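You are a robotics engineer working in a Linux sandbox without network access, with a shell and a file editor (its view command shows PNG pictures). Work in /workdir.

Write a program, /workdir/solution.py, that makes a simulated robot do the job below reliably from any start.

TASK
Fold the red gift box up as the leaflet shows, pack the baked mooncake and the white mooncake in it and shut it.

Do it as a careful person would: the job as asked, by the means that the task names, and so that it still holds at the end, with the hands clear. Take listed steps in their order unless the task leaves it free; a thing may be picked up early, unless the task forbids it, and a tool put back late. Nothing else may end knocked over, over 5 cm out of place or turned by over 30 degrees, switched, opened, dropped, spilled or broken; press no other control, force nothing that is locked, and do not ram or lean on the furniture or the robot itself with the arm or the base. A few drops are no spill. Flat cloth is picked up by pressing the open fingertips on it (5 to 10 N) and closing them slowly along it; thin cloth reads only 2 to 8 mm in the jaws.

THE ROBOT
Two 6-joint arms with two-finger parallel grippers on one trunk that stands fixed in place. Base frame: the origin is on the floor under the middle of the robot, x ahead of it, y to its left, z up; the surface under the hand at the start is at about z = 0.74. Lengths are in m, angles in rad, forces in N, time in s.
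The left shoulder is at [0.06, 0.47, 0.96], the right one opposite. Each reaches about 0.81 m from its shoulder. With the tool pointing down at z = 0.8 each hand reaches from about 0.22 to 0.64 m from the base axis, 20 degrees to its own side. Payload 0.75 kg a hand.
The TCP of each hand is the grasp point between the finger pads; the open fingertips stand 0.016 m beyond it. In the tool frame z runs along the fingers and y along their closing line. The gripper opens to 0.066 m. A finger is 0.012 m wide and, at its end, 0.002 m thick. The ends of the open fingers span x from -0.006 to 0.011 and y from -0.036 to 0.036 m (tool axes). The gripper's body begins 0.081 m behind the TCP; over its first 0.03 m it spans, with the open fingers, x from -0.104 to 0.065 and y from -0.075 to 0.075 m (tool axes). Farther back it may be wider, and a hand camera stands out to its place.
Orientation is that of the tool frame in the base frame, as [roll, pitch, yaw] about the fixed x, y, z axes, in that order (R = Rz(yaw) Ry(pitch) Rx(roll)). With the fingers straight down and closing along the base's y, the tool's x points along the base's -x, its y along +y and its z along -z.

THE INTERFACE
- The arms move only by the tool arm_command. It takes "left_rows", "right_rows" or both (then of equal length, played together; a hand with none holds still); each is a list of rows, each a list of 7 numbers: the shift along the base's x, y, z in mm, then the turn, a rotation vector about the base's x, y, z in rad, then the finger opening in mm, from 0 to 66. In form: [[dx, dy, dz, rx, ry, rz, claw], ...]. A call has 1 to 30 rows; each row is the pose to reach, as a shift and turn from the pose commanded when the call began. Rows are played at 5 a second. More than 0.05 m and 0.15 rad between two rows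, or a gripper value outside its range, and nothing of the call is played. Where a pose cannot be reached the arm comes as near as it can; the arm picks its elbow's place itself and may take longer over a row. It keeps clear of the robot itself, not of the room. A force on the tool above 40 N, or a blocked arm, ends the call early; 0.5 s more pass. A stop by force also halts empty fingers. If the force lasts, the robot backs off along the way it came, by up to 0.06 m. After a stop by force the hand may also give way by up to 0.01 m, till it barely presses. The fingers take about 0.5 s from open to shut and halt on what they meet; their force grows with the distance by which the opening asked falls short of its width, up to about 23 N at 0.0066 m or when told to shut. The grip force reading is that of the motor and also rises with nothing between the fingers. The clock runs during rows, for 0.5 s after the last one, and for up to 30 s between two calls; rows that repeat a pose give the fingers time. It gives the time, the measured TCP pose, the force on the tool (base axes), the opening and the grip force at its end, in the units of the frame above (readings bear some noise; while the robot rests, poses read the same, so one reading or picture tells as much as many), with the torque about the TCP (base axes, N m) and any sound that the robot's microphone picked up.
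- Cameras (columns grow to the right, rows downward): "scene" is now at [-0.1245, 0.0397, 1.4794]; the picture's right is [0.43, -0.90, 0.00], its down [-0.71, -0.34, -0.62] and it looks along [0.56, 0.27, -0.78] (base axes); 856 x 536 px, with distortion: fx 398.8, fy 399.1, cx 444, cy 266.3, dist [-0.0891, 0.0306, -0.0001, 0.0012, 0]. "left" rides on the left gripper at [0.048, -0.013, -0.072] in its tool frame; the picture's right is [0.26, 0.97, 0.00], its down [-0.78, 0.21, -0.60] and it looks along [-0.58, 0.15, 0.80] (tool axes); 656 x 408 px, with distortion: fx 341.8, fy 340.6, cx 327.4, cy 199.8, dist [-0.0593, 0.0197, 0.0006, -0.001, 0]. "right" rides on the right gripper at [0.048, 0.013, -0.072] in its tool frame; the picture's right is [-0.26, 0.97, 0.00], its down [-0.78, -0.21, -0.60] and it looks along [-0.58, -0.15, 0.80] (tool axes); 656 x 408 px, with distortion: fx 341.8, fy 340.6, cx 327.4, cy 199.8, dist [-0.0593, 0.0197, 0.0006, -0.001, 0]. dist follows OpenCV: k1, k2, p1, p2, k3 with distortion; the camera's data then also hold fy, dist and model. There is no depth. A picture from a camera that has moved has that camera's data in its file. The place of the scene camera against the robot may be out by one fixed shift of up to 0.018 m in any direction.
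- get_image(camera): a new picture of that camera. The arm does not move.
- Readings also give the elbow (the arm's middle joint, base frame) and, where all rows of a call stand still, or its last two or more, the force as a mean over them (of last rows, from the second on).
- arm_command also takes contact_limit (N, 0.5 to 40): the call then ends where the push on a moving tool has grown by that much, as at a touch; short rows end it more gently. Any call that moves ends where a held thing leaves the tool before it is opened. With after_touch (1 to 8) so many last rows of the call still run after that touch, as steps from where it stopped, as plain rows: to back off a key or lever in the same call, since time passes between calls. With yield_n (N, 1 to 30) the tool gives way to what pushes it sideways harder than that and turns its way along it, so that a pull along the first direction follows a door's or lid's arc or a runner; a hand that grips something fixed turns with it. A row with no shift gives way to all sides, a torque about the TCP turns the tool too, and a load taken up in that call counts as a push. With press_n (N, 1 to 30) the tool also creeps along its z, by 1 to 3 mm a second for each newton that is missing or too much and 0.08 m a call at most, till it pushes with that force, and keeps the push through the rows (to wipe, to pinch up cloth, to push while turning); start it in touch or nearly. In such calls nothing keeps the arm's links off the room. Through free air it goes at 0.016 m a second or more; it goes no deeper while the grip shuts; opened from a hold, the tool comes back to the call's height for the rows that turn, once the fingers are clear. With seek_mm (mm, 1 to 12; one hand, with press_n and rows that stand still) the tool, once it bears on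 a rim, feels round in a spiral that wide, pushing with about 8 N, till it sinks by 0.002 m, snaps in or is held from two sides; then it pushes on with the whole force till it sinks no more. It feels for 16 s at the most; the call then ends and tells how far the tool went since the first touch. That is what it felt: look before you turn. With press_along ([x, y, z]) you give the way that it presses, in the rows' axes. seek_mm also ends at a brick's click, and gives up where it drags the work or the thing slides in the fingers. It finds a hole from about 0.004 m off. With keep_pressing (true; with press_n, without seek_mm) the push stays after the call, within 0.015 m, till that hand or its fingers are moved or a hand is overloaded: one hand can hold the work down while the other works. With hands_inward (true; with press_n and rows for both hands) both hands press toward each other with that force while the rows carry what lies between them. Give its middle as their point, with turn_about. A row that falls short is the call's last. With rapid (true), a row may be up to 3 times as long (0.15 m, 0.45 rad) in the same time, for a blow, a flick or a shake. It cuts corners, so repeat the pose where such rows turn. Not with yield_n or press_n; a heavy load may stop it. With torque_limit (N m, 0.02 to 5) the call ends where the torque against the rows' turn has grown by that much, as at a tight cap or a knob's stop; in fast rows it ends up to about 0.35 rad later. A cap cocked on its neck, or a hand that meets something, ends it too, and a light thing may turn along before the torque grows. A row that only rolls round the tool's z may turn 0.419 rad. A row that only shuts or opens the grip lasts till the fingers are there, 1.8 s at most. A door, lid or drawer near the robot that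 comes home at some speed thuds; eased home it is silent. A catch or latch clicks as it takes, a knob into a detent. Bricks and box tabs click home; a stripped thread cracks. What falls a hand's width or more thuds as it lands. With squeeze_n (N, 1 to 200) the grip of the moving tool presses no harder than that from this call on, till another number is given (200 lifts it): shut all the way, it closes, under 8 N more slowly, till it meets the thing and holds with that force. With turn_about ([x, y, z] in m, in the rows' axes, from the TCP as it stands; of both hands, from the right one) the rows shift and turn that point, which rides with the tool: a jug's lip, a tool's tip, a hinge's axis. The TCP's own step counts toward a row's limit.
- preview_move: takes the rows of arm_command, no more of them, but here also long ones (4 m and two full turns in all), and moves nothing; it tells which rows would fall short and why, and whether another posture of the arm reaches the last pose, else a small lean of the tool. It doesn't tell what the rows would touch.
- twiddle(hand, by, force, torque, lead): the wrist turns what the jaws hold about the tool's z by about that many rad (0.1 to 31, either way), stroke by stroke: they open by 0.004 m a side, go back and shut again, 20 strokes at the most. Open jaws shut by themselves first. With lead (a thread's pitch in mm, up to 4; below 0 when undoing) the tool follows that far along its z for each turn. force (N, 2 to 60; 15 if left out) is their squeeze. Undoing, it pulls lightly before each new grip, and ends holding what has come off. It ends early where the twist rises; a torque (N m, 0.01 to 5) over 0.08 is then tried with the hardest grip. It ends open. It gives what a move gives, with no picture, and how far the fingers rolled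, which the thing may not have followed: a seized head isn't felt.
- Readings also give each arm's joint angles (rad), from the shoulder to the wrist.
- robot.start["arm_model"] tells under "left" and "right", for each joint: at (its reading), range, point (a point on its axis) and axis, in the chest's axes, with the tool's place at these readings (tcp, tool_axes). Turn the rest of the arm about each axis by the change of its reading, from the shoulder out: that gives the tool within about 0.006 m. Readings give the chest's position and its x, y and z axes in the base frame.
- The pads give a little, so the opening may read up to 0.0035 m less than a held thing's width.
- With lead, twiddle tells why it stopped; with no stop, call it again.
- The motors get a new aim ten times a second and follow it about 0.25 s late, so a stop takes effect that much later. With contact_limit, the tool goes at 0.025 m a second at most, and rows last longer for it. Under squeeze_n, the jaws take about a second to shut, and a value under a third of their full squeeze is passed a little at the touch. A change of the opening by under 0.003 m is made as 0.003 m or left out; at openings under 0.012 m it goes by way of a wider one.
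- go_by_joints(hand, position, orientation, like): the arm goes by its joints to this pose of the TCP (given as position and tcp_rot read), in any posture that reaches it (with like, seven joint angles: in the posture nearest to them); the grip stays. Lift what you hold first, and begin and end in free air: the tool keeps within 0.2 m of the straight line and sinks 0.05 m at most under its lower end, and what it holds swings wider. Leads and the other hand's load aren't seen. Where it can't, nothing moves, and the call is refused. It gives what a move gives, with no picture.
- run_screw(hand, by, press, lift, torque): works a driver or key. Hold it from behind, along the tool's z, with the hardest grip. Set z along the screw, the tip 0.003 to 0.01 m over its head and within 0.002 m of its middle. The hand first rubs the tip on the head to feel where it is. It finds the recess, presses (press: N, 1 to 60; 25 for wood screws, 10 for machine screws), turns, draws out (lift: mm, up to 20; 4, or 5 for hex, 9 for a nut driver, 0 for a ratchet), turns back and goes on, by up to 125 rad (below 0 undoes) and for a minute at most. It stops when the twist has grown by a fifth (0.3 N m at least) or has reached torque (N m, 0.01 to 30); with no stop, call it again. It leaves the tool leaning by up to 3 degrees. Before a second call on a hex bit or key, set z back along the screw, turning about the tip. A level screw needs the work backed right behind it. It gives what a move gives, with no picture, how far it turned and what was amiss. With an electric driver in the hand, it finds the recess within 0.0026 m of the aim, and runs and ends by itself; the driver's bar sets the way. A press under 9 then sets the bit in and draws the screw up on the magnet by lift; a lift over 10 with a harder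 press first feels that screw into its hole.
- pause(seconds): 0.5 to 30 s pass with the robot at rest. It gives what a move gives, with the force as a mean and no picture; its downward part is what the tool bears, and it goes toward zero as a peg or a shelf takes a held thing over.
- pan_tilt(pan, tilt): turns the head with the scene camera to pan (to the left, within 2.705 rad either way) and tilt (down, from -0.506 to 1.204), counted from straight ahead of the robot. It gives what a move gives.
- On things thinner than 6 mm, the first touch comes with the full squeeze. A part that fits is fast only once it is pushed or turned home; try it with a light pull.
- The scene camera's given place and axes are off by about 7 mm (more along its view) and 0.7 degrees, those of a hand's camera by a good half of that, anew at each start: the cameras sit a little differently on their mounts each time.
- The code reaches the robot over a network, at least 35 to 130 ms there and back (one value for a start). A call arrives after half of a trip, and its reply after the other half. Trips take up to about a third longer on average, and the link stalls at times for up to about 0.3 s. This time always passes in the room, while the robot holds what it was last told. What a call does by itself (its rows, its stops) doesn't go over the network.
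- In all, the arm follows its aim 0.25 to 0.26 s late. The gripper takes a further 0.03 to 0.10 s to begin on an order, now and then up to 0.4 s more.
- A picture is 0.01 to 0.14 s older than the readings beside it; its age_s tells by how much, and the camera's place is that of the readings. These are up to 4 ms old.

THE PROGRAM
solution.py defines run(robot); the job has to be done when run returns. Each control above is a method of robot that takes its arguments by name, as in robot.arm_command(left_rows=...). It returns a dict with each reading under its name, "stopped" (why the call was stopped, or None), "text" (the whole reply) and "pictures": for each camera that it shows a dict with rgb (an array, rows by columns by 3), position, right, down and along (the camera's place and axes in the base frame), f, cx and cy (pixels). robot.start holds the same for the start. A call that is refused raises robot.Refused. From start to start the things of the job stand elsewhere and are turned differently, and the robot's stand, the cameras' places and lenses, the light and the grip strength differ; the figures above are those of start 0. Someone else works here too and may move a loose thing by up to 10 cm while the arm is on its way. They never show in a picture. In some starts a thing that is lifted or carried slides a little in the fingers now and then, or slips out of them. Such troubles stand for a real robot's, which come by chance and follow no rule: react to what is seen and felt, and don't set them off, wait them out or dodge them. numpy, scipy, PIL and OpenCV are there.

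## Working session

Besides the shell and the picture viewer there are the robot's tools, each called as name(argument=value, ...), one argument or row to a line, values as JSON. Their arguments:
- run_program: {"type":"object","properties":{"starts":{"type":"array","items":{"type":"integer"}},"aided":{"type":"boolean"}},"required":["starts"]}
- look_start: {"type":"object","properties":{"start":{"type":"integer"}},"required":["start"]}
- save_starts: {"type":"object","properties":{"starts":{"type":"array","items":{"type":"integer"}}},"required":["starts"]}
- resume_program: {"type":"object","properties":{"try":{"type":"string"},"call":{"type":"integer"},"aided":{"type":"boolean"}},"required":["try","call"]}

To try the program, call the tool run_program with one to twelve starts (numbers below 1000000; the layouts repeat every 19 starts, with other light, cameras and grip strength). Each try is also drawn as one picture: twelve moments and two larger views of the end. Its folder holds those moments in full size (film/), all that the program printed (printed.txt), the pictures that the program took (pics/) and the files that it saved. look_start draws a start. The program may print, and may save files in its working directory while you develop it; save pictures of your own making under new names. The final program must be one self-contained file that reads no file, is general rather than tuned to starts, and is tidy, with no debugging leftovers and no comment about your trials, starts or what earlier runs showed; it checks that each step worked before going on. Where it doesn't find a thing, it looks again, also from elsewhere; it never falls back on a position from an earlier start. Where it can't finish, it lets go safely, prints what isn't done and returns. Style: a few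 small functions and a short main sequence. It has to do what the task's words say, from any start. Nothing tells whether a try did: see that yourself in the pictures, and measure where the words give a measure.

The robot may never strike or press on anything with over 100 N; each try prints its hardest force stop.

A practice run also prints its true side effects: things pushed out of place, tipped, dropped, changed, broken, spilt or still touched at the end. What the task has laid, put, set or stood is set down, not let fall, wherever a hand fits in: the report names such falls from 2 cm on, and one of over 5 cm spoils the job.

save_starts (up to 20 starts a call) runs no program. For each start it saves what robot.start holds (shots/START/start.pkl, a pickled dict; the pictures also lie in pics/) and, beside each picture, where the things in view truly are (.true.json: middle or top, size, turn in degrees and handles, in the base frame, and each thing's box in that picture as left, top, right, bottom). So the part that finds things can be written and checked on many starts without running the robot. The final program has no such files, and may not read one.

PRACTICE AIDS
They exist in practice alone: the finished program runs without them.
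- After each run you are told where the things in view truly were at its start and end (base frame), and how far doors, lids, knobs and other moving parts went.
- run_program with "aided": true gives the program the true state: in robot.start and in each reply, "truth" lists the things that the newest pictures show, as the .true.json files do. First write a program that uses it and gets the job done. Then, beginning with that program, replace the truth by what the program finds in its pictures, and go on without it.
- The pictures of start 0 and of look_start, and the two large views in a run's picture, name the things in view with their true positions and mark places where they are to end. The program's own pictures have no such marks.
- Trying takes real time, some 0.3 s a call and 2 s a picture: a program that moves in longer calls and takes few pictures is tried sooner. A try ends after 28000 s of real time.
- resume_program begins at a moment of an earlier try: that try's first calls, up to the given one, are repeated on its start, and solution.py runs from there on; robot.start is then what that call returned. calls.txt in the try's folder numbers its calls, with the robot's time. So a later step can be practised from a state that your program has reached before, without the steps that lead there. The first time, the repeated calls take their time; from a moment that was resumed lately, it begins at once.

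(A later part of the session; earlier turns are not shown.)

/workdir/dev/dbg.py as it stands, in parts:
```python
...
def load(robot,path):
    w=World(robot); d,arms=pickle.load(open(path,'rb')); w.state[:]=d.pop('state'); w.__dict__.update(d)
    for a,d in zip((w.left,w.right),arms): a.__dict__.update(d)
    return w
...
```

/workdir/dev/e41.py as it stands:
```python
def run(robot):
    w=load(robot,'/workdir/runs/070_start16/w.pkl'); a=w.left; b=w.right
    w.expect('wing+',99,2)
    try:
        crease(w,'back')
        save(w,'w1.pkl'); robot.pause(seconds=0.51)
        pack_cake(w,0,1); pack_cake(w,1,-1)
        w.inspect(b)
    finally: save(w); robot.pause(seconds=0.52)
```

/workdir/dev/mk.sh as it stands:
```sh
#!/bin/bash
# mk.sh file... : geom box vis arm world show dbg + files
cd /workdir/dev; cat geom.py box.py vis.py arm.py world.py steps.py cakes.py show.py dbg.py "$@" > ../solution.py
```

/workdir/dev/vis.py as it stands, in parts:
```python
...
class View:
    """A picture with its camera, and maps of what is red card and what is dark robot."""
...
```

```bash
cd /workdir/dev; sed -n 1,260p steps.py
```

```text
# ---------------------------------------------------------------- folding
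WORK_X, ONE_HAND_Y, TWO_HANDS_Y, LID_Y = 405, 160, 50, -70      # where the box lies for each kind of work
# How far the free edge is from the crease, where along it a finger may go, where the other hand may hold the card,
# where the box lies meanwhile, the angle to bend it to, and the angle that must stay.
FLAPS = {
    'side': (50.5, (0, -18, 18, -36, 36), [(0, -20), (0, -36), (0, 20), (0, 36)], TWO_HANDS_Y, 162, 87),
    'top': (55, (0, -15, 15)),
    'front': (106.2, (0, -15, 15), [(0, 15), (0, 0), (0, 28)], TWO_HANDS_Y, 88, 30),
    'wing': (42.1, (0,), [(-10, 150), (-30, 150), (-10, 125), (-10, 175), (-40, 125)], LID_Y, 165, 88),
    'flap': (42.1, (0, -40, 40), [(45, 160), (-45, 160), (35, 150), (-35, 150)], LID_Y, 168, 90),
    'back': (145, (0, -20, 20), [(0, 15), (0, 5), (0, 25)], LID_Y, 90, 35),
}


def bearing(vector):
    return np.degrees(np.arctan2(vector[1], vector[0]))


def raised(T, height):
    return frame(p=Z * height) @ T


def Move(arm, path, penalty=0.0, **details):
    return SimpleNamespace(arm=arm, path=path, penalty=penalty, **details)


def holds(world, spots):
    """Ways of pressing the card on the table at one of these spots."""
    moves = []
    for arm, (rank, spot) in product(world.arms, enumerate(spots)):
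        point = apply(world.box(), (*spot, CARD))
        home = bearing(SHOULDER[arm.side] - point)
        for azimuth, tilt in product(home + np.array([-50, -25, 0, 25, 50]), (15, 30, 40, 47)):
            moves.append(Move(arm, [(fingertip(lean(azimuth, tilt, azimuth + 90), point), 0)], 0.05 * rank, point=point))
    return moves


def pair(world, moves, spare, holders, what):
    """The best of these moves together with a way for the other hand to hold the box."""
    obstacles, pairs = world.obstacles(), []
    usable = {arm: world.rank([holder for holder in holders if holder.arm is not arm], obstacles) for arm in world.arms}
    for move in world.rank([move for move in moves if usable[move.arm]], world.obstacles(spare))[:30]:
        if pairs and move.cost + move.penalty > pairs[0][0]:
            break
        swept = np.vstack([hull(T, gap, 6) for T, gap, *_ in move.path[::len(move.path) // 8 + 1]])
        for holder in world.rank(usable[move.arm], np.vstack([obstacles, swept]))[:1]:
            lever = abs(np.cross(holder.point - move.point, move.line)[2]) if hasattr(move, 'line') else 0
            pairs.append((move.cost + move.penalty + 0.7 * holder.cost ** 2 + holder.penalty + lever / 100, move, holder))
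            pairs.sort(key=lambda pair: pair[0])
    if not pairs:
        raise Trouble(f'no room to {what}')
    NOTE(what, *pairs[0][1:])
    return pairs[0][1:]


def hold(world, move, force=15):
    T, gap = move.path[0]
    world.travel(move.arm, raised(T, 20), gap)
    move.arm.follow([(T,), (T, gap, -Z * force)], 7)
    world.loosen(2, 1)


def berth(world, wish, turn):
    """Where to slide the box next while it turns by so much: toward the wish, and clear of all else on the way."""
    span = np.arange(-12, 13) * 8 if turn else np.arange(-30, 31) * 10
    shifts = np.array(list(product(span, span)), float)
    shifts = np.vstack([shifts, wish - world.place[:2]]) if not turn else shifts
    card, cost = world.card()[1][::17], np.linalg.norm(world.place[:2] + shifts - wish, axis=1)
    for share, more in ((0.4, 1), (0.7, 1), (1, 0.7), (1, 1.3)):
        points = apply(world.box(world.place + (0, 0, np.radians(turn) * share * more)), card)
        points = points + share * np.c_[shifts, 0 * cost][:, None]
        room = np.min([world.beyond(points) - 24, points[..., 0] - PLATFORM[0]]
                      + [np.linalg.norm((points - cake)[..., :2], axis=2) - CAKE_RADIUS - 15 for cake in world.cakes], (0, 2))
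        cost += 5 * np.maximum(-room, 0)
    cost += 20 * np.maximum(world.edge + (95 if not turn else 80) - world.place[0] - shifts[:, 0], 0)
    return world.place + (*shifts[cost.argmin()], np.radians(turn))


def twists(world, turn):
    """Ways of pressing both open fingertips on a small panel, so that the box follows when the hand turns."""
    spots = [((0, 149), heading) for heading in range(0, 360, 45)]
    spots += [((107 * s, 0), heading - 0.4 * turn) for s, name in ((1, 'side+'), (-1, 'side-')) for heading in (90, 270)
              if world.angles[name] < 3]
    moves = []
    for arm, (spot, heading), tilt in product(world.arms, spots, (0, -20, 20, -35, 35)):
        point, heading = apply(world.box(), (*spot, CARD)), heading + np.degrees(world.place[2])
        R = rot(rot(Z, heading) @ X, tilt) @ lean(0, 0, heading)
        moves.append(Move(arm, [(fingertip(R, point, 0, 66), 66)], abs(tilt) / 150, point=point))
    return moves


def stroke(world, goal):
    """Slide and turn the box toward this place under pressed fingertips. The card follows about half of a turn."""
    turn, moves = np.degrees(goal[2] - world.place[2]), []
    presses = twists(world, turn) if turn else holds(world, [(0, 0), (0, 30), (0, -30), (0, 149)])
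    for move in world.rank(presses, world.obstacles()):
        (T, gap), shift = move.path[0], apply(world.box(goal) @ inv(world.box()), move.point) - move.point
        step = np.r_[shift, 0, 0, np.radians(turn / 0.55 + 8 * np.sign(turn))]
        move.path = [(nudge(move.point, share * step) @ T, gap) for share in np.linspace(0, 1, 4)]
        if min(apply(T, TIP + Y * s * gap / 2)[0] for T, _ in move.path for s in (1, -1)) > world.edge + 25:
            move.penalty += move.cost / 2
            moves.append(move)
    move = best(world, moves, world.obstacles(list(PANELS)), 'slide the box')
    world.park(world.other(move.arm))
    hold(world, move, 13)
    move.arm.follow([(T, gap, -13 * Z) for T, gap in move.path[1:]], 8 if turn else 12)
    lag = (move.arm.aim - move.arm.pose())[:3, 3] * (1, 1, 0)
    print('   lag',lag)
    move.arm.follow([(frame(p=lag) @ move.arm.aim, None, -13 * Z), (frame(p=lag / 2) @ move.arm.aim,)], 7)
    move.arm.rise(70)
    world.loosen(2 + np.linalg.norm(goal[:2] - world.place[:2]) / 20, 2)
    world.place[:] = goal
    swing = np.r_[np.cross(Z, world.box()[:3, 3] - apply(move.arm.aim, TIP))[:2], 1] * np.radians(turn) * 0.3
    world.spread[24:, 24:] += np.outer(swing, swing)
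    world.inspect(move.arm)
    print('   stroke %.0f'%turn,goal[:2],'%.1f'%np.degrees(goal[2]),'->',world.place[:2],'%.1f'%np.degrees(world.place[2]),tstr(move.arm.reply)[-28:])


def slide(world, y):
    """Bring the box, square to the robot, to this distance to the left."""
    for _ in range(20):
        askew = np.degrees(wrapped(world.place[2]))
        turn = -np.clip(askew, -28, 28) * (abs(askew) > 9)
        goal = berth(world, np.array([WORK_X, y]), turn)
        if not turn and abs(goal - world.place)[0] < 11 and abs(goal - world.place)[1] < 18:
            return
        stroke(world, goal)
    raise Trouble('the box does not slide')


def best(world, moves, obstacles, what):
    moves = world.rank(moves, obstacles)
    if not moves:
        raise Trouble(f'no room to {what}')
    NOTE(what, moves[0])
    return moves[0]


def on_flap(hinge, length, how, angle, gap=66, bite=0.0):
    """The pose with the finger at the lower edge of a flap at this angle, its tip reaching so far past that edge."""
    R, finger, along = how
    out, up = rot(-Y, angle) @ X, rot(-Y, angle) @ Z
    face = unit(hinge[:3, :3].T @ R @ (0, finger * 0.09, -1) * (1, 0, 1))
    point = length * out - CARD / 2 * up + along * Y - bite * (face if face[0] < out[0] else out)
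    return fingertip(R, apply(hinge, point), finger, gap)


def arc(hinge, length, how, start, end):
    """The way of a finger that pushes a flap over by its face."""
    path = []
    for angle in np.linspace(start, end, int((end - start) / 7) + 2):
        bite = max(np.clip(length * np.sin(np.radians(start)) - 1, 0, 12), np.interp(angle, (45, 75), (0, 12)))
        push = rot(-Y, angle) @ (-np.interp(angle, (30, 70), (5, 0)), 0, min(0.3 * (angle - start), 0.08 * angle))
        gap = np.interp(angle, (15, 55, 140), (66, 30, 24)) if length < 120 else 66
        path.append((on_flap(hinge, length, how, angle, gap, bite), gap, hinge[:3, :3] @ push))
    return path


def sweeps(world, name, length, alongs, end):
    hinge, moves = world.hinge(name), []
    out, side = hinge[:3, 0], hinge[:3, 1]
    for arm, along, tilt, slant, finger in product(world.arms, alongs, (10, 18), range(-40, 41, 10), (1, -1)):
        how = rot(side, tilt) @ rot(out, slant) @ lean(0, 0, bearing(finger * out)), finger, along
        if strain(arm.side, fingertip(how[0], hinge[:3, 3])) < 1.2:
            moves.append(Move(arm, arc(hinge, length, how, slope(world, name, length), end), abs(slant) / 150, how=how,
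                              point=apply(hinge, along * Y), line=out))
    return moves


def slope(world, name, length):
    """The angle at which a flap's far edge stands, seen from its hinge; there may be more creases between."""
    _, hinge, away, _ = PANELS[name]
    x, y = np.add(hinge, np.multiply(away, length - 2))
    last = list(PANELS)[CHART[int(y) + 250, int(x) + 250]]
    out, _, up = apply(inv(world.hinge(name)) @ world.panel(last), (x, y, CARD / 2))
    return np.degrees(np.arctan2(up, out))


def pinch(hinge, length, how, angle, slack):
    """The pose and opening with one fingertip on the card behind a crease and the other at the flap's edge."""
    slant, finger, along = how
    out, side = hinge[:3, 0], hinge[:3, 1]
    pin = np.array([length - 63, along, CARD / 2])
    span = rot(-Y, angle) @ (length + slack, along, 0.5 - CARD / 2) - pin
    gap = min(np.linalg.norm(span), 66)
    R = rot(side, -np.degrees(np.arctan2(span[2], span[0]))) @ rot(out, slant) @ lean(0, 0, bearing(finger * out))
    return fingertip(R, apply(hinge, pin), -finger, gap), gap


def prise(world, name, length, alongs):
    """Pin the card with one finger, nip the edge of a flat flap with the other and tip it up, so that it stays ajar."""
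    slide(world, ONE_HAND_Y)
    moves = [Move(arm, [pinch(world.hinge(name), length, how, angle, 3) for angle in (0, 38)], abs(how[0]) / 100, how=how)
             for arm, how in product(world.arms, product(range(-36, 37, 12), (1, -1), alongs))]
    move = best(world, moves, world.obstacles(family([name])), 'lift the ' + name)
    arm, press = move.arm, -30 * Z

    def at(angle, slack):
        return pinch(world.hinge(name), length, move.how, angle, slack)[0]

    world.park(world.other(arm))
    world.travel(arm, raised(at(0, 3), 40), 66)
    world.inspect(arm)
    arm.go(raised(at(0, 3), 4), pace=15)
    arm.settle()
    arm.follow([(at(0, 3),), (at(0, 3), 66, press)], 8)
    arm.follow([(at(0, -1), 42, press)] * 2, 13, squeeze_n=8 if name in ('top', 'flap') else 6.5)
    g0=arm.opening
    rep(world,arm,'     0',move.how[1])
    for g in ((3,7,12,20),(29,38)):
        arm.follow([(at(angle, -1), 42, press) for angle in g], 8)
        rep(world,arm,'     %d'%g[-1],move.how[1])
    print('   prise',name,'%.1f %.1f'%(g0,arm.opening),tstr(arm.reply))
    arm.follow([(at(38, 6), 66, press / 6), (at(38, 6), 66), (raised(at(34, 6), 10),), (raised(at(20, 6), 45),)], 15)
    world.expect(name, 14, 5)
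    world.loosen(6, 2)
    world.inspect(arm, name)
    print('   prised',astr(world.angles),'|',tstr(arm.reply))


def lift_lid(world):
    """Take the flat lid by a wing and lift it so far that a finger gets under it afterwards."""
    slide(world, LID_Y)
    moves = []
    for arm, (s, wing), flip, tilt in product(world.arms, ((1, 'wing+'), (-1, 'wing-')), (0, 180), (0, 15, -15)):
        R = world.panel(wing)[:3, :3] @ rot(Z, tilt) @ rot(Y, -90 * s) @ rot(Z, 90 + flip)
        path = [(frame(R, apply(world.panel(wing, {'back': angle}), (103 * s, 153, CARD / 2)) - R @ TIP), 24) for angle in range(0, 33, 8)]
        moves.append(Move(arm, path, abs(tilt) / 100))
    move, holder = pair(world, moves, family(['back']), holds(world, FLAPS['back'][2]), 'lift the lid')
    arm, path = move.arm, [T for T, _ in move.path]
    world.park(arm)
    hold(world, holder, 15)
    world.travel(arm, raised(path[0], 45), 24)
    arm.go(path[0], pace=10)
    arm.follow([(path[0], 0)] * 3, 20, squeeze_n=8)
    arm.follow([(T,) for T in path[1:] + path[-1:] * 8], 8)
    print('   lifted',arm.opening,tstr(arm.reply))
    arm.follow([(path[2],), (path[2], 24), (path[2],), (raised(path[2], 50),)], 12, squeeze_n=200)
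    holder.arm.rise(70)
    world.expect('back', 10, 5)
    world.loosen(3, 1)
    world.inspect(arm, 'back')
    print('   lifted',astr(world.angles),'|',tstr(arm.reply))


def sweep(world, name, length, alongs, spots, end, wait):
    """Push a lifted flap over to this angle, hold it there a while and let it come back; the other hand holds the box."""
    move, holder = pair(world, sweeps(world, name, length, alongs, end), family([name]), holds(world, spots), 'fold the ' + name)
    arm, out, rest = move.arm, world.hinge(name)[:3, 0], 0.58 * end
    world.park(arm)
    hold(world, holder, 18)
    world.travel(arm, frame(p=15 * out + 45 * Z) @ move.path[0][0], 66)
    world.look(arm)
    print('   before',astr(world.angles),'|',tstr(arm.reply))
    path = arc(world.hinge(name), length, move.how, slope(world, name, length), end)
    arm.follow([(frame(p=12 * out + 20 * Z) @ path[0][0], 66), (frame(p=5 * out + 3 * Z) @ path[0][0],)], 20)
    arm.settle()
    arm.follow(path, 6, squeeze_n=200)
    rep(world, arm, ' end', move.how[1])
```

```bash
cd /workdir/dev; sed -n 261,510p steps.py
```

```text
    arm.insist(world.hinge(name)[:3, :3] @ rot(-Y, end) @ Z, np.interp(end, (90, 150), (6, 30)))
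    rep(world, arm, ' end', move.how[1]); print(arm.push)
    world.robot.pause(seconds=wait)
    back = arc(world.hinge(name), length, move.how, rest - 8, end)[::-1]
    arm.follow([(frame(p=out * 12 * i / len(back)) @ T, gap) for i, (T, gap, _) in enumerate(back)], 15)
    arm.rise(50, 66)
    holder.arm.rise(40)
    ears = family([name])[1:] * name.startswith('side')
    for ear in ears:
        world.expect(ear, -30, 8)
    world.expect(name, rest, 8)
    world.loosen(2, 1)
    world.inspect(arm, name, *ears)
    print(name,'seen',astr(world.angles),'|',tstr(arm.reply))


def lift_edge(world, name):
    length, alongs = FLAPS[name.strip('+-')][:2]
    for _ in range(5):
        if np.radians(slope(world, name, length)) * length > 5:
            return
        if name == 'back':
            lift_lid(world)
        else:
            prise(world, name, length, alongs[:3])
    raise Trouble(f'the edge of the {name} does not lift')


def crease(world, name):
    """Bend a flap so far over that it stays up."""
    length, alongs, spots, y, end, enough = FLAPS[name.strip('+-')]
    for _ in range(4):
        if world.angles[name] > enough:
            return
        lift_edge(world, 'top' if name == 'front' and world.angles[name] < 4 else name)
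        slide(world, y)
        sweep(world, name, length, alongs, [(-x if '-' in name else x, y) for x, y in spots], end, 3)
    if world.angles[name] < enough - 6:
        raise Trouble(f'the {name} does not stay up')


def straddle(hinge, axis, finger, angle, inside, clear):
    """The pose and opening with one finger behind an ear at this angle and the other inside or outside its side."""
    axis, turn, up = hinge[:3, :3].T @ axis, rot(-Y, angle), np.sign(hinge[2, 1]) * Y
    faces = [(turn @ X * (40 if inside else 36), -turn @ Z, 0, finger),
             (-16 * X, Z, clear, -finger) if inside else (-X * np.interp(angle, (30, 100), (22, 34)), -Z, clear, -finger)]
    tips = [point + 10 * normal for point, normal, _, _ in faces]
    for _ in range(4):
        across = tips[0] - tips[1] - axis * ((tips[0] - tips[1]) @ axis)
        gap, across = min(np.linalg.norm(across), 66), unit(across) * finger
        R = np.array([np.cross(across, axis), across, axis]).T
        T = frame(R, np.mean(tips, 0) - R @ TIP)
        for tip, (point, normal, room, side) in zip(tips, faces):
            points = apply(T, (FINGER + Y * gap / 2) * (1, side, 1))
            tip += normal * (CARD / 2 + room - ((points[points @ up < 27] - point) @ normal).min())
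    return hinge @ T, gap


def round_corner(world, name, how, start, end, inside):
    """The way of two fingers that turn an ear; they first tip its side out a little, and at last set it upright."""
    side, path = PANELS[name][0], []
    now = world.angles[side]
    for angle in np.linspace(start - 15, end, int((end - start) / 9) + 3):
        tipped = np.interp(angle, (start - 15, start + 10), (now, min(now, 82))) if inside else np.interp(angle, (110, end), (now, 91))
        clear = np.interp(angle, (start - 15, start + (5 if inside else 60)), (6, 0))
        path.append(straddle(world.hinge(name, {side: tipped}), *how, angle, inside, clear))
    return path


def turn_ear(world, arm, name, how, end, inside):
    path = round_corner(world, name, how, world.angles[name], end, inside)
    (T, gap), rest, side = path[0], 0.56 * end, PANELS[name][0]
    world.travel(arm, raised(T, 45), gap)
    arm.go(T, pace=12)
    arm.follow(path, 6, squeeze_n=10)
    rep(world,arm,'   in')
    world.robot.pause(seconds=2)
    world.expect(side, min(world.angles[side], 82) if inside else 90, 4)
    arm.follow(round_corner(world, name, how, rest - 5, end, inside)[::-1], 12, squeeze_n=200)
    arm.rise(45, 66)
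    world.expect(name, rest, 6)
    world.loosen(2, 1)


def fold_ear(world, name):
    """Bend an ear in against a finger inside its side, then pinch it flat to the side, so that it stays turned in."""
    x, y = np.sign(PANELS[name][1]) * (-1, 1)
    spots = [(40 * x, 20 * y), (40 * x, -20 * y), (0, -30 * y), (45 * x, 62 * y)]
    for _ in range(4):
        slide(world, TWO_HANDS_Y)
        hinge, moves = world.hinge(name), []
        for arm, finger, turn, tilt in product(world.arms, (1, -1), (-50, 0, 50), (0, 10, 18, 26)):
            how = lean(bearing(SHOULDER[arm.side] - hinge[:3, 3]) + turn, tilt, 0)[:, 2], finger
            path = [straddle(hinge, *how, *stage, 0) for stage in ((-15, 1), (45, 1), (100, 1), (35, 0), (165, 0))]
            moves.append(Move(arm, path, 4 * (1 - abs(how[0] @ hinge[:3, 1])), how=how))
        move, holder = pair(world, moves, [name, PANELS[name][0]], holds(world, spots), 'fold the ' + name)
        arm = move.arm
        world.park(arm)
        hold(world, holder, 15)
        world.travel(arm, raised(move.path[0][0], 55), 66)
        world.look(arm)
        if world.angles[name] < 40:
            turn_ear(world, arm, name, move.how, 100, True)
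            world.look(arm)
            print(name,'seen %.1f'%world.angles[name],tstr(arm.reply))
        turn_ear(world, arm, name, move.how, 165, False)
        world.inspect(arm, name)
        holder.arm.rise(40)
        print(name,'seen %.1f'%world.angles[name],tstr(arm.reply))
        if world.angles[name] > 72:
            return
    raise Trouble(f'the {name} does not stay in')


def roll_over(world, how, upright, end):
    """The way of a fingertip that rolls the front wall up and over while the other finger comes down behind it."""
    slant, finger, along = how
    hinge, path = world.hinge('front'), []
    out, side = hinge[:3, 0], hinge[:3, 1]
    front, bent = world.angles['front'], world.angles['top'] + world.angles['inner']
    stages = [(a, bent, 3 * (a - front) / (upright - front)) for a in np.arange(front - 8, upright, 8)]
    stages += [(upright, b, min(3 + (b - bent) / 10, 5)) for b in np.linspace(bent, end, int((end - bent) / 11) + 2)]
    for front, bent, force in stages:
        top, total = np.interp(bent, (0, 105, 152, 180), (0, 92, 95, 58)), front + bent
        panel = world.box() @ fold({'front': front, 'top': top, 'inner': bent - top})['inner']
        tilt = np.interp(total, (60, 180, 250), (30, 15, 0))
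        R = rot(side, tilt) @ rot(out, slant) @ lean(0, 0, bearing(finger * out))
        tip = apply(panel, (along, -109.6 - np.interp(total, (60, 150, 230), (44, 41, 38)), 0))
        points = apply(inv(panel), tip + (FINGER - TIP) * (1, -finger, 1) @ R.T)
        tip -= panel[:3, 2] * points[abs(points[:, 1] + 134) < 25, 2].max()
        gap = (CARD / 2 + np.interp(total, (170, 210), (8, 0)) - (tip - hinge[:3, 3]) @ out) / np.cos(np.radians(tilt))
        gap = np.clip(gap, 45 if total < 180 else 0, 66)
        push = panel[:3, 2] * max(force, 0)
        push = push * (total < 235) - out * (push @ out) * (180 < total < 235)
        path.append((frame(R, tip - R @ (TIP - Y * finger * gap / 2)), gap, push))
    return path


def pinch_wall(world, arm, R):
    """Squeeze the foot of the inner wall out to the slots, rocking the hand to ease the tabs along and in."""
    def astride(gap, height, tilt=0):
        return fingertip(rot(world.box()[:3, 0], tilt) @ R, apply(world.box(), (0, gap / 2 - 53, height)))

    arm.follow([(astride(31, 5), 31, -10 * Z)] * 2 + [(astride(31, 9), 31)], 5, squeeze_n=8)
    print(' seat',fine(arm.reply))
    arm.follow([(astride(max(gap + 5, 9), 9), gap) for gap in (24, 21, 18, 15, 12, 9, 6, 0, 0, 0)], 8, squeeze_n=SQ)
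    print(' shut',arm.opening,fine(arm.reply))
    for tilt in (6, -6, 4, -7):
        arm.follow([(astride(9, 9, tilt), 0)] * 2, 4)
        print(' tilt',tilt,arm.opening,fine(arm.reply),arm.clicks)
    arm.go(astride(9, 9, -3), 30, squeeze_n=200)
    arm.go(astride(9, 70), 30, pace=15)
    print(' open',fine(arm.reply))
    top = fingertip(R, apply(world.box(), (0, -46, 54)))
    arm.go(raised(top, 10), 0)
    arm.settle()
    arm.follow([(top,), (top, 0, -24 * Z), (top, 0, -24 * Z)], 6)
    print(' press',fine(arm.reply),arm.clicks)
    arm.rise(40)


def lock_front(world):
    """Roll the front wall over its ears and press it down until both its tabs click into the bottom."""
    wall, clicks = family(['front']), world.clicks()
    for _ in range(4):
        slide(world, TWO_HANDS_Y)
        moves = [Move(arm, roll_over(world, (slant, finger, 0), 90, 180), abs(slant) / 100, how=(slant, finger, 0))
                 for arm, slant, finger in product(world.arms, range(-30, 31, 10), (1, -1))]
        move, holder = pair(world, moves, wall + ['fear+', 'fear-'], holds(world, [(0, 30), (0, 40), (0, 20)]),
                            'roll the front wall over')
        arm, R = move.arm, move.path[-1][0][:3, :3]
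        world.park(arm)
        hold(world, holder, 15)
        if world.angles['front'] < 75:
            world.travel(arm, frame(p=12 * world.hinge('front')[:3, 0] + 30 * Z) @ move.path[0][0], 66)
            world.look(arm)
            path = roll_over(world, move.how, 90, 150)
            arm.go(*path[0], pace=12)
            arm.follow(path, 6, squeeze_n=10)
            print(' rolled',fine(arm.reply))
        else:
            world.travel(arm, fingertip(R, apply(world.box(), (0, -40, 70))), 40)
        pinch_wall(world, arm, R)
        holder.arm.rise(70)
        world.loosen(3, 1)
        locked = world.clicks() >= clicks + 2
        for name, angle in zip(wall + ['side+', 'side-', 'fear+', 'fear-'], (89.5, 85, 94, 91, 91, 89.6, 89.6)):
            world.expect(name, angle, 0 if locked else 3)
        if locked:
            return world.inspect(arm)
        world.inspect(arm, *wall)
    raise Trouble('the front wall does not lock')


def push_lid(world, R, back, lid, reach=72):
    """The pose of shut fingertips that touch the lid from behind, at these angles."""
    panel = world.panel('lid', {'back': back, 'lid': lid})
    T = frame(R, apply(panel, (0, 102.6 + reach, 0)) - R @ TIP)
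    _, along, depth = apply(inv(panel), hull(T, 0)[len(BODY):]).T
    return frame(p=-panel[:3, 2] * depth[(100 < along) & (along < 198)].max()) @ T


def closing(world, how, start, end):
    """The way of the fingertips from one sum of the back wall's and the lid's angles to another."""
    azimuth, tilt, flip = how
    path = []
    for total in np.linspace(start, end, int((end - start) / 7) + 2):
        back = min(total - max(world.angles['lid'], 0), 90)
        R = world.box()[:3, :3] @ lean(azimuth, np.interp(total, (90, 150), (35, tilt)), azimuth + flip)
        path.append((push_lid(world, R, back, total - back), 0))
    return path


def shut_lid(world):
    """Push the lid down while the other hand holds the front wall and its fingertips guide the flap in behind it."""
    slide(world, LID_Y)
    start = world.angles['back'] + world.angles['lid'] - 8
    moves = [Move(arm, closing(world, how, start, 180), abs(how[0] - 90) / 200, how=how)
             for arm, how in product(world.arms, product((90, 110, 130, 70), (20, 30, 40), (90, -90)))]
    guides = []
    for arm, tilt, flip in product(world.arms, (35, 42), (90, -90)):
        R = world.box()[:3, :3] @ lean(-90, tilt, flip - 90)
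        point = apply(world.box(), (0, -44, 54.3))
        guides.append(Move(arm, [(fingertip(R, point), 0)], 0.2 * (flip > 0), point=point))
    move = best(world, moves, world.obstacles(list(PANELS)), 'shut the lid')
    guide = best(world, [g for g in guides if g.arm is not move.arm], world.obstacles(list(PANELS)), 'guide the flap')
    arm = move.arm
    world.park(arm)
    hold(world, guide, 18)
    rep(world,guide.arm,'guide')
    path = closing(world, move.how, start, 163)
    world.travel(arm, frame(p=20 * world.box()[:3, 1] + 30 * Z) @ path[0][0], 0)
    arm.go(path[0][0], pace=12)
    for i in range(0,len(path),2):
        arm.follow(path[i:i+2], 7); rep(world,arm,' %d'%i)
    DEBUGPIC(world.view(guide.arm))
    guide.arm.follow([(guide.arm.aim,), (frame(p=25 * (Z - world.box()[:3, 1])) @ guide.arm.aim,)], 10)
    rep(world,arm,' alone')
    path = closing(world, move.how, 163, 180)
    arm.follow(path, 5); rep(world,arm,' down'); SOUND(arm)
    for F in (6,12,20):
        arm.go(push=-F * Z, pace=5); rep(world,arm,' F%d'%F); SOUND(arm)
    arm.rise(50); rep(world,arm,' free')
    world.robot.pause(seconds=3)
```

```bash
cd /workdir/dev; cat cakes.py show.py dbg.py x2.py fake.py looks.py relook.py
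```

```text
# ---------------------------------------------------------------- the cakes
GRIP_HEIGHT = 17


def grip(centre, heading, tilt):
    R = rot(rot(Z, heading) @ X, tilt) @ lean(0, 0, heading)
    return frame(R, centre + Z * GRIP_HEIGHT - R @ TIP)


def carry_cake(world, index, goals):
    """Take a cake with a light grip and set it down on one of these (place, heading of the jaws or None)."""
    cake = world.cakes.pop(index)
    moves = [Move(arm, [(grip(cake, heading, tilt), 66), (grip(goal, heading, tilt), 60)], abs(tilt) / 100, how=(heading, tilt), goal=goal)
             for arm, goal, heading, tilt in product(world.arms, goals, range(0, 360, 20), (0, 15, -15, 30, -30))]
    move = best(world, moves, world.obstacles(), 'carry a cake')
    arm = move.arm
    world.park(world.other(arm))
    world.travel(arm, raised(move.path[0][0], 60), 66)
    DEBUGPIC(world.view(arm))
    arm.go(raised(move.path[0][0], 22), pace=15)
    arm.settle()
    arm.go(move.path[0][0], pace=8)
    arm.follow([(arm.aim, 0)], 40, squeeze_n=4)
    arm.follow([(arm.aim, 0)] * 5, 40)
    print('grip',arm.opening,arm.reply[arm.side+'_gripper_force'])
    arm.rise(70)
    arm.go(raised(move.path[1][0], 70), pace=20)
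    arm.go(raised(move.path[1][0], 10), pace=15)
    arm.settle()
    print('grip',arm.opening,arm.reply[arm.side+'_gripper_force'])
    arm.go(move.path[1][0], pace=4)
    arm.follow([(arm.aim, 62)] * 4, 40, squeeze_n=200)
    arm.rise(60)
    world.cakes.insert(index, move.goal)


def pack_cake(world, index, s):
    cake = world.cakes.pop(index)
    goal = apply(world.box(), (31 * s, 1.7, CARD))
    yaw = np.degrees(world.place[2])
    moves = [Move(arm, [(grip(cake, yaw + heading, tilt), 66), (raised(grip(goal, yaw + heading, tilt), 2), 58)], abs(tilt) / 100)
             for arm, heading, tilt in product(world.arms, (40, -40, 140, -140), (0, 8, -8))]
    move = best(world, moves, world.obstacles([n for n in PANELS if n not in family(['lid'])]), 'pack a cake')
    arm = move.arm
    world.park(world.other(arm))
    world.travel(arm, raised(move.path[0][0], 60), 66)
    DEBUGPIC(world.view(arm))
    arm.go(raised(move.path[0][0], 22), pace=15)
    arm.settle()
    arm.go(move.path[0][0], pace=8)
    arm.follow([(arm.aim, 0)], 40, squeeze_n=4)
    arm.follow([(arm.aim, 0)] * 5, 40)
    print('grip',arm.opening,arm.reply[arm.side+'_gripper_force'])
    DEBUGPIC(world.view(arm))
    arm.rise(70)
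    arm.go(raised(move.path[1][0], 65), pace=20)
    DEBUGPIC(world.view(arm))
    arm.go(raised(move.path[1][0], 10), pace=15)
    arm.settle()
    print('grip',arm.opening,arm.reply[arm.side+'_gripper_force'])
    arm.go(raised(move.path[1][0],-2), pace=4)
    arm.follow([(arm.aim, 59)] * 4, 40, squeeze_n=200)
    arm.rise(80)
    DEBUGPIC(world.view(arm))
    world.cakes.insert(index, goal)
def draw(view, box, angles, info=None, zoom=1.5, text=''):
    im=(255*(np.clip(view.rgb,0,255)/255)**0.7).astype(np.uint8)
    im=cv2.resize(im,None,fx=zoom,fy=zoom,interpolation=cv2.INTER_CUBIC)
    if info is not None:
        for p,r,f in zip(info['pixels'],info['res'],info['found']):
            cv2.circle(im,tuple(np.int32(((p+0.5)*zoom-0.5)*16)),20,(0,255,0) if f and abs(r)<1.2 else (255,255,0) if f else (0,0,255),-1,cv2.LINE_AA,4)
    elif box is not None:
        for p in box_edges(view,box,angles)[2]: cv2.circle(im,tuple(np.int32(((p+0.5)*zoom-0.5)*16)),20,(0,255,255),-1,cv2.LINE_AA,4)
    cv2.putText(im,text,(5,18),0,0.55,(0,255,255),2)
    return im
def sheet(ims,cols,path='/tmp/a.png'):
    h=max(i.shape[0] for i in ims); w=max(i.shape[1] for i in ims)
    ims=[np.pad(i,((0,h-i.shape[0]),(0,w-i.shape[1]),(0,0))) for i in ims]
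    while len(ims)%cols: ims.append(ims[0]*0)
    cv2.imwrite(path,np.vstack([np.hstack(ims[i:i+cols]) for i in range(0,len(ims),cols)])[...,::-1])
import pickle
np.set_printoptions(precision=1,suppress=True,linewidth=200)
NAMES={'front wall':'front','wall top':'top','inner wall':'inner','back wall':'back','lid':'lid','lid flap':'flap'}
for a_,b_ in (('right','+'),('left','-')):
    NAMES.update({a_+' side':'side'+b_,a_+' front ear':'fear'+b_,a_+' back ear':'bear'+b_,a_+' lid wing':'wing'+b_})
def truth(o):
    t={x['name'].replace('red gift box','').strip():x for x in o.get('truth') or []}
    return {NAMES[k]:v['now'] for k,v in t.items() if 'now' in v and k in NAMES}, t.get('')
def astr(a): return ' '.join(f'{k}={v:.0f}' for k,v in sorted(a.items()) if abs(v)>1.5)
def tstr(o):
    a,b=truth(o)
    return astr(a)+(f" box {np.array(b['centre'])*1000} {b['yaw']:.0f} t{b['tilt']}" if b else '')
NPIC=[0]
def DEBUG(w,arm,view,box,fit,spread=None,unsure=()):
    NPIC[0]+=1
    pickle.dump((view.picture,box,spread,dict(w.angles),dict(w.doubt),unsure,truth(arm.reply)[0]),open(f'look{NPIC[0]:03d}.pkl','wb'))
    if fit is None: print('look',NPIC[0],'none'); return
    if fit.share<0.8: print('look',NPIC[0],arm.side[0],'n',fit.count,'share %.2f'%fit.share,'step',fit.step[:3],np.degrees(fit.step[3:]),astr(fit.angles))
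    cv2.imwrite(f'look{NPIC[0]:03d}.jpg',draw(view,fit.box,fit.angles,fit.info,1,str(NPIC[0]))[...,::-1])
def tip(side,gap): return np.array([3.7,side*gap/2,16.3])
def rep(w,arm,tag='',s=1):
    B=inv(w.box()); T=B@arm.pose(); A=B@arm.aim
    print(tag,arm.side[0],'tip',apply(T,tip(s,arm.opening)),'err',T[:3,3]-A[:3,3],'gap %.0f'%arm.opening,'F',np.array(arm.reply[arm.side+'_wrist_force']),'|',tstr(arm.reply))
def save(w,name='w.pkl'):
    pickle.dump(({k:v for k,v in w.__dict__.items() if k not in('robot','left','right','place','arms','lens')},[{k:v for k,v in a.__dict__.items() if k not in('robot','reply','error')} for a in (w.left,w.right)]),open(name,'wb'))
def load(robot,path):
    w=World(robot); d,arms=pickle.load(open(path,'rb')); w.state[:]=d.pop('state'); w.__dict__.update(d)
    for a,d in zip((w.left,w.right),arms): a.__dict__.update(d)
    return w
def start_from_truth(robot):
    w=World(robot); b=truth(robot.start)[1]
    w.place[:]=b['centre'][0]*1000,b['centre'][1]*1000,np.radians(b['yaw']); w.loosen(3,1)
    return w
def NOTE(what,*moves):
    t='  plan '+what
    for m in moves:
        R=m.path[0][0][:3,:3]
        t+=' | %s cost %.2f tilt %.0f az %.0f cam %.0f'%(m.arm.side[0],m.cost,np.degrees(np.arccos(-R[2,2])),np.degrees(np.arctan2(-R[1,2],-R[0,2])),np.degrees(np.arctan2(R[1,0],R[0,0])))
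    print(t)
EDGES=[230,320,185,250,305,185,250,300,290,250,265,245,285,300,270,300,305,255,295]
def SOUND(arm):
    t=[l for l in arm.reply['text'].split('\n') if any(k in l.lower() for k in ('sound','click','heard','microphone'))]
    if t: print('SOUND',t,[k for k in arm.reply if 'sound' in k or 'hear' in k])
    return t
def DEBUGPIC(view):
    NPIC[0]+=1
    pickle.dump(view.picture,open(f'pic{NPIC[0]:03d}.pkl','wb'))
def fine(o,names=('front','top','inner','fear+','fear-','side+','side-')):
    a=truth(o)[0]; s=' '.join(f'{k}={a[k]:.1f}' for k in names if k in a)
    if all(k in a for k in ('front','top','inner')): s+=' tab %s'%apply(fold(a)['inner'],(45,-161.8,CARD/2))[1:].round(2).tolist()
    return s
SQ=200
def toward(arm,p):
    d=SHOULDER[arm.side]-p; return np.degrees(np.arctan2(d[1],d[0]))
def calib(w,arm):
    c=w.box()[:3,3]; az=toward(arm,c); n=rot(Z,az)@X
    first=True
    for r,dz,daz,tilt,roll in ((20,200,0,5,0),(40,130,60,25,50),(30,110,-60,25,-40),(20,90,0,0,100),(40,80,0,0,-100),(30,70,0,10,0)):
        for extra in range(0,200,5):
            R=rot(rot(Z,az)@Y,min(extra,40-tilt))@lean(az+daz,tilt,az-90+roll); T=frame(R,c+n*(r+max(0,extra-40)*2)+Z*dz)
            if strain(arm.side,T)<0.8: break
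        if first: arm.anchor(T); first=False
        else: arm.go(T)
        w.look(arm); arm.aim=arm.pose()
        d=abs(joints(arm.side,arm.read)-arm.q).max()
        if d>0.01: print('joint mismatch',d)
    print(arm.side,np.degrees(arm.error[:6]),arm.error[6:9],w.place[:2],np.degrees(w.place[2]))
"""A kinematic stand-in for the robot, for checking plans offline."""
import pickle,sys,numpy as np,time
sys.path.insert(0,'/workdir'); import solution as S
from scipy.spatial.transform import Rotation
class Fake:
    Refused=RuntimeError
    def __init__(s,start=16):
        s.start=pickle.load(open(f'/workdir/shots/{start}/start.pkl','rb')); s.r=dict(s.start); s.t=0; s.n=0
    def sync(s,w):
        s.w=w
    def out(s,side,T,gap=None):
        q=S.joints(side,T); q=q+S.give(side,q,np.zeros(3)); T=S.chain(side,q)[0]
        s.r[side+'_position']=list(T[:3,3]/1000); s.r[side+'_tcp_rot']=list(Rotation.from_matrix(T[:3,:3]).as_euler('xyz'))
        s.r[side+'_joint angles']=np.insert(q*(np.array([-1,1,1,-1,1,-1]) if side=='left' else 1),2,0)
        if gap is not None: s.r[side+"_finger_gap"]=(55 if gap==42 else 52 if gap==0 and getattr(s.w,side).laden else gap)/1000
        s.n+=1; return dict(s.r)
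    def go_by_joints(s,hand,position,orientation,like=None):
        s.t+=3; return s.out(hand,S.frame(Rotation.from_euler('xyz',orientation).as_matrix(),np.array(position)*1000))
    def arm_command(s,left_rows=None,right_rows=None,**o):
        for side,rows in (('left',left_rows),('right',right_rows)):
            if rows:
                p=np.zeros(7)
                for r in rows:
                    assert np.linalg.norm(np.array(r[:3])-p[:3])<50,(r,p)
                    assert (Rotation.from_rotvec(r[3:6])*Rotation.from_rotvec(p[3:6]).inv()).magnitude()<0.15,(r,p)
                    p=np.array(r)
                s.t+=len(rows)*0.2+0.6; res=s.out(side,getattr(s.w,side).command,rows[-1][6])
        return res
    def get_image(s,camera): return s.start
    def pause(s,seconds): s.t+=seconds; return dict(s.r)
def offline(start=16):
    f=Fake(start); init=S.World.__init__
    def new(self,robot): init(self,robot); robot.sync(self)
    S.World.__init__=new
    def look(self,arm,*a,**k): f.n+=1; self.doubt={k:2 for k in self.doubt}; return True
    S.World.look=look; S.World.inspect=look; S.World.view=lambda *a:None; S.DEBUGPIC=lambda *a:None; S.save=lambda *a:None
    return f
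if __name__=='__main__':
    f=offline(); t=time.time(); S.run(f); print('sim',f.t,'calls',f.n,'cpu',time.time()-t)
import sys,glob,cv2,numpy as np
d=sorted(glob.glob(f'/workdir/runs/{int(sys.argv[1]):03d}_start'+(sys.argv[2] if sys.argv[2]!='-' else '*')))[0]
ids=[int(x) for x in sys.argv[3:]]
fs=[f'{d}/look{i:03d}.jpg' for i in ids] if ids else sorted(glob.glob(d+'/look*.jpg'))[-6:]
ims=[cv2.imread(f) for f in fs]; ims=[i for i in ims if i is not None]
c=min(len(ims),2 if len(ims)<=4 else 3)
while len(ims)%c: ims.append(ims[0]*0)
cv2.imwrite('/tmp/a.png',np.vstack([np.hstack(ims[i:i+c]) for i in range(0,len(ims),c)]))
"""Re-fit saved looks: relook.py run..."""
import sys,glob,pickle; sys.path.insert(0,'/workdir')
import solution as S, numpy as np
from solution import *
tot=[0,0,0]; errs=[]; shares=[]
for r in sys.argv[1:]:
  for f in sorted(glob.glob(f'/workdir/runs/{int(r):03d}_start*/look*.pkl')):
    pic,box,spread,angles,doubt,unsure,true=pickle.load(open(f,'rb'))[:7]
    angles={n:(a if n in unsure or abs(true.get(n,a)-a)<6 else true[n]) for n,a in angles.items()}
    fit=find_edges(View(pic),box,spread,angles,doubt,unsure); tot[0]+=1
    bad=fit is None or fit.count<40 or fit.share<0.65
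    vague=[] if bad else [n for n in unsure if sum(fit.support[m] for m in family([n]))<12 or fit.doubt[n]>2.5]
    if fit: shares.append(fit.share)
    if bad or (unsure and unsure[0] in vague): tot[1]+=1; print(f[14:],'rejected',unsure,fit and (fit.count,round(fit.share,2),[(sum(fit.support[m] for m in family([n])),round(fit.doubt[n],1)) for n in unsure])); continue
    for n in unsure:
        if n in true and n not in vague:
            errs.append(fit.angles[n]-true[n])
            if abs(errs[-1])>3: print(f[14:],n,'%.0f true %.0f'%(fit.angles[n],true[n]))
print(tot,'rms',np.sqrt(np.mean(np.square(errs))),len(errs),'share',np.percentile(shares,[5,25,50]).round(2).tolist())
```

```bash
cd /workdir/dev; python3 - <<'E'
s=open('dbg.py').read()
s=s.replace("    for a,d in zip((w.left,w.right),arms): a.__dict__.update(d)\n","    for a,d in zip((w.left,w.right),arms): a.__dict__.update(d)\n    w.lens=View(pickle.load(open('/workdir/shots/16/start.pkl','rb'))['pictures']['left'])\n")
open('dbg.py','w').write(s)
E
./mk.sh x2.py e41.py; cd ..; python3 dev/fake.py | tail -5
```

```text
grip 0.0 0.0
  plan pack a cake | r cost 0.71 tilt 0 az -180 cam -44
grip 0.0 0.0
grip 0.0 0.0
sim 102.63000000000004 calls 51 cpu 2.5109100341796875
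```

resume_program(
  try="070_start16",
  call=681,
  aided=true,
)

```text
start 16: the program ran to its end; ended at 1241 s after 81 calls; force stops 0; side effects: none; picture: runs/073_start16/film.png
truly, at the start (base frame, m): red gift box middle [0.441, 0.205, 0.741], turned -12.0 degrees; baked mooncake middle [0.414, -0.09, 0.755], turned -27.0 degrees; red gift box inside top [0.441, 0.207, 0.743], turned -12.0 degrees; white mooncake middle [0.461, -0.22, 0.755], turned -89.0 degrees; red gift box left front ear middle [0.32, 0.152, 0.741], turned to -0.0 degrees (shut 90.0, open 0.0); red gift box left side middle [0.336, 0.228, 0.741], turned to -0.0 degrees (shut 90.0, open 0.0); red gift box front wall middle [0.425, 0.13, 0.741], turned to -0.0 degrees (shut 90.0, open 0.0); red gift box wall top middle [0.419, 0.102, 0.741], turned to -0.0 degrees (shut 90.0, open 0.0); red gift box inner wall middle [0.413, 0.074, 0.741], turned to -0.0 degrees (shut 90.0, open 0.0); red gift box left back ear middle [0.353, 0.303, 0.741], turned to 0.0 degrees (shut 90.0, open 0.0); red gift box back wall middle [0.457, 0.281, 0.741], turned to -0.0 degrees (shut 90.0, open 0.0); red gift box left lid wing middle [0.381, 0.373, 0.741], turned to 0.0 degrees (shut 90.0, open 0.0); red gift box right front ear middle [0.529, 0.107, 0.741], turned to -0.0 degrees (shut 90.0, open 0.0); red gift box right side middle [0.546, 0.183, 0.741], turned to -0.0 degrees (shut 90.0, open 0.0); red gift box lid middle [0.473, 0.351, 0.741], turned to -0.0 degrees (shut 90.0, open 0.0); red gift box right back ear middle [0.562, 0.258, 0.741], turned to 0.0 degrees (shut 90.0, open 0.0)
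truly, at the end (base frame, m): red gift box middle [0.408, -0.072, 0.741], turned 7.0 degrees; baked mooncake middle [0.437, -0.066, 0.758], turned -26.0 degrees; red gift box inside top [0.407, -0.07, 0.743], turned 7.0 degrees; white mooncake middle [0.376, -0.075, 0.758], turned -88.0 degrees; red gift box wall top middle [0.413, -0.12, 0.793], turned to 86.3 degrees (shut 90.0, open 0.0); red gift box left back ear middle [0.349, -0.03, 0.767], turned to 89.4 degrees (shut 90.0, open 0.0); red gift box left side middle [0.327, -0.082, 0.767], turned to 90.0 degrees (shut 90.0, open 0.0); red gift box inner wall middle [0.413, -0.116, 0.768], turned to 92.9 degrees (shut 90.0, open 0.0); red gift box front wall middle [0.414, -0.123, 0.767], turned to 89.4 degrees (shut 90.0, open 0.0); red gift box back wall middle [0.399, -0.001, 0.758], turned to 41.5 degrees (shut 90.0, open 0.0); red gift box left lid wing middle [0.32, 0.033, 0.821], turned to 97.8 degrees (shut 90.0, open 0.0); red gift box right back ear middle [0.454, -0.019, 0.766], turned to 92.0 degrees (shut 90.0, open 0.0); red gift box lid middle [0.393, 0.052, 0.807], turned to 0.7 degrees (shut 90.0, open 0.0); red gift box lid flap middle [0.39, 0.07, 0.851], turned to 98.9 degrees (shut 90.0, open 0.0); red gift box right side middle [0.488, -0.062, 0.767], turned to 91.1 degrees (shut 90.0, open 0.0); red gift box right lid wing middle [0.467, 0.051, 0.821], turned to 99.4 degrees (shut 90.0, open 0.0)
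truly, parts that move: red gift box left front ear turns from 90 (shut) to 0 (open) degrees: -0 at the start, -0 to 89.6 on the way, 89.6 at the end; red gift box left side turns from 90 (shut) to 0 (open) degrees: -0 at the start, -0 to 90.7 on the way, 90 at the end; red gift box front wall turns from 90 (shut) to 0 (open) degrees: -0 at the start, -0 to 89.5 on the way, 89.4 at the end; red gift box wall top turns from 90 (shut) to 0 (open) degrees: -0 at the start, -0 to 86.3 on the way, 86.3 at the end; red gift box inner wall turns from 90 (shut) to 0 (open) degrees: -0 at the start, -0 to 92.9 on the way, 92.9 at the end; red gift box left back ear turns from 90 (shut) to 0 (open) degrees: 0 at the start, 0 to 89.4 on the way, 89.4 at the end; red gift box back wall turns from 90 (shut) to 0 (open) degrees: -0 at the start, -0 to 85.6 on the way, 41.5 at the end; red gift box left lid wing turns from 90 (shut) to 0 (open) degrees: 0 at the start, 0 to 98 on the way, 97.8 at the end
  plan lift the lid | l cost 0.03 tilt 17 az 67 cam 99 | r cost 0.40 tilt 15 az -80 cam 100
   lifted 3.1 back=28 bear+=92 bear-=89 flap=99 front=90 inner=93 side+=91 side-=91 top=86 wing+=99 wing-=96 box [412. -67. 741.] 7 t0
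   lifted back=6 bear+=93 bear-=90 fear+=90 fear-=90 flap=100 front=90 inner=94 side+=91 side-=91 top=85 wing+=98 wing-=99 | back=7 bear+=92 bear-=89 flap=99 front=90 inner=93 side+=91 side-=91 top=86 wing+=99 wing-=98 box [411. -68. 741.] 7 t0
  plan fold the back | l cost 0.40 tilt 43 az 166 cam 21 | r cost 0.47 tilt 15 az -81 cam 99
   before back=7 bear+=94 bear-=90 fear+=90 fear-=90 flap=100 front=90 inner=94 side+=91 side-=91 top=85 wing+=98 wing-=98 | back=7 bear+=92 bear-=89 flap=99 front=90 inner=93 side+=91 side-=91 top=86 wing+=99 wing-=98 box [411. -68. 741.] 7 t0
 end l tip [ -1.2  50.  141.8] err [-1.4 -2.6  3.9] gap 66 F [-2.3  8.9  0.7] | back=84 bear+=92 bear-=89 fear+=90 fear-=90 flap=99 front=90 inner=93 lid=10 side+=91 side-=91 top=86 box [412. -68. 741.] 6 t0
 end l tip [ -1.2  50.  141.8] err [-1.4 -2.6  3.9] gap 66 F [-2.3  8.9  0.7] | back=84 bear+=92 bear-=89 fear+=90 fear-=90 flap=99 front=90 inner=93 lid=10 side+=91 side-=91 top=86 box [412. -68. 741.] 6 t0
[ 0.8 -7.2  0. ]
look 3 l n 334 share 0.58 step [ 3.9 -1.1  2.3] [-0.  -0.1  0.1] back=41 bear+=92 bear-=90 fear+=90 fear-=90 flap=101 front=90 inner=94 side+=91 side-=91 top=85 wing+=98 wing-=98
look 4 l n 258 share 0.66 step [ 2.3 -4.9 -1.8] [-0.1  0.  -0.5] back=41 bear+=93 bear-=90 fear+=90 fear-=90 flap=101 front=90 inner=94 side+=91 side-=91 top=85 wing+=98 wing-=98
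back seen back=41 bear+=93 bear-=90 fear+=90 fear-=90 flap=101 front=90 inner=94 side+=91 side-=91 top=85 wing+=98 wing-=98 | back=42 bear+=92 bear-=89 fear+=90 flap=99 front=90 inner=93 side+=91 side-=91 top=86 wing-=98 box [410. -71. 741.] 6 t0
  plan pack a cake | r cost 0.48 tilt 8 az -123 cam -123
grip 51.7 4.0
grip 51.7 4.1
  plan pack a cake | r cost 0.56 tilt 8 az 137 cam -43
grip 51.5 4.7
grip 51.5 4.1
look 13 r n 321 share 0.75 step [ 0.6  0.3 -0.1] [ 0.1 -0.4  0.4] back=42 bear+=92 bear-=89 fear+=90 fear-=90 flap=101 front=90 inner=94 side+=91 side-=91 top=85 wing+=99 wing-=98
```

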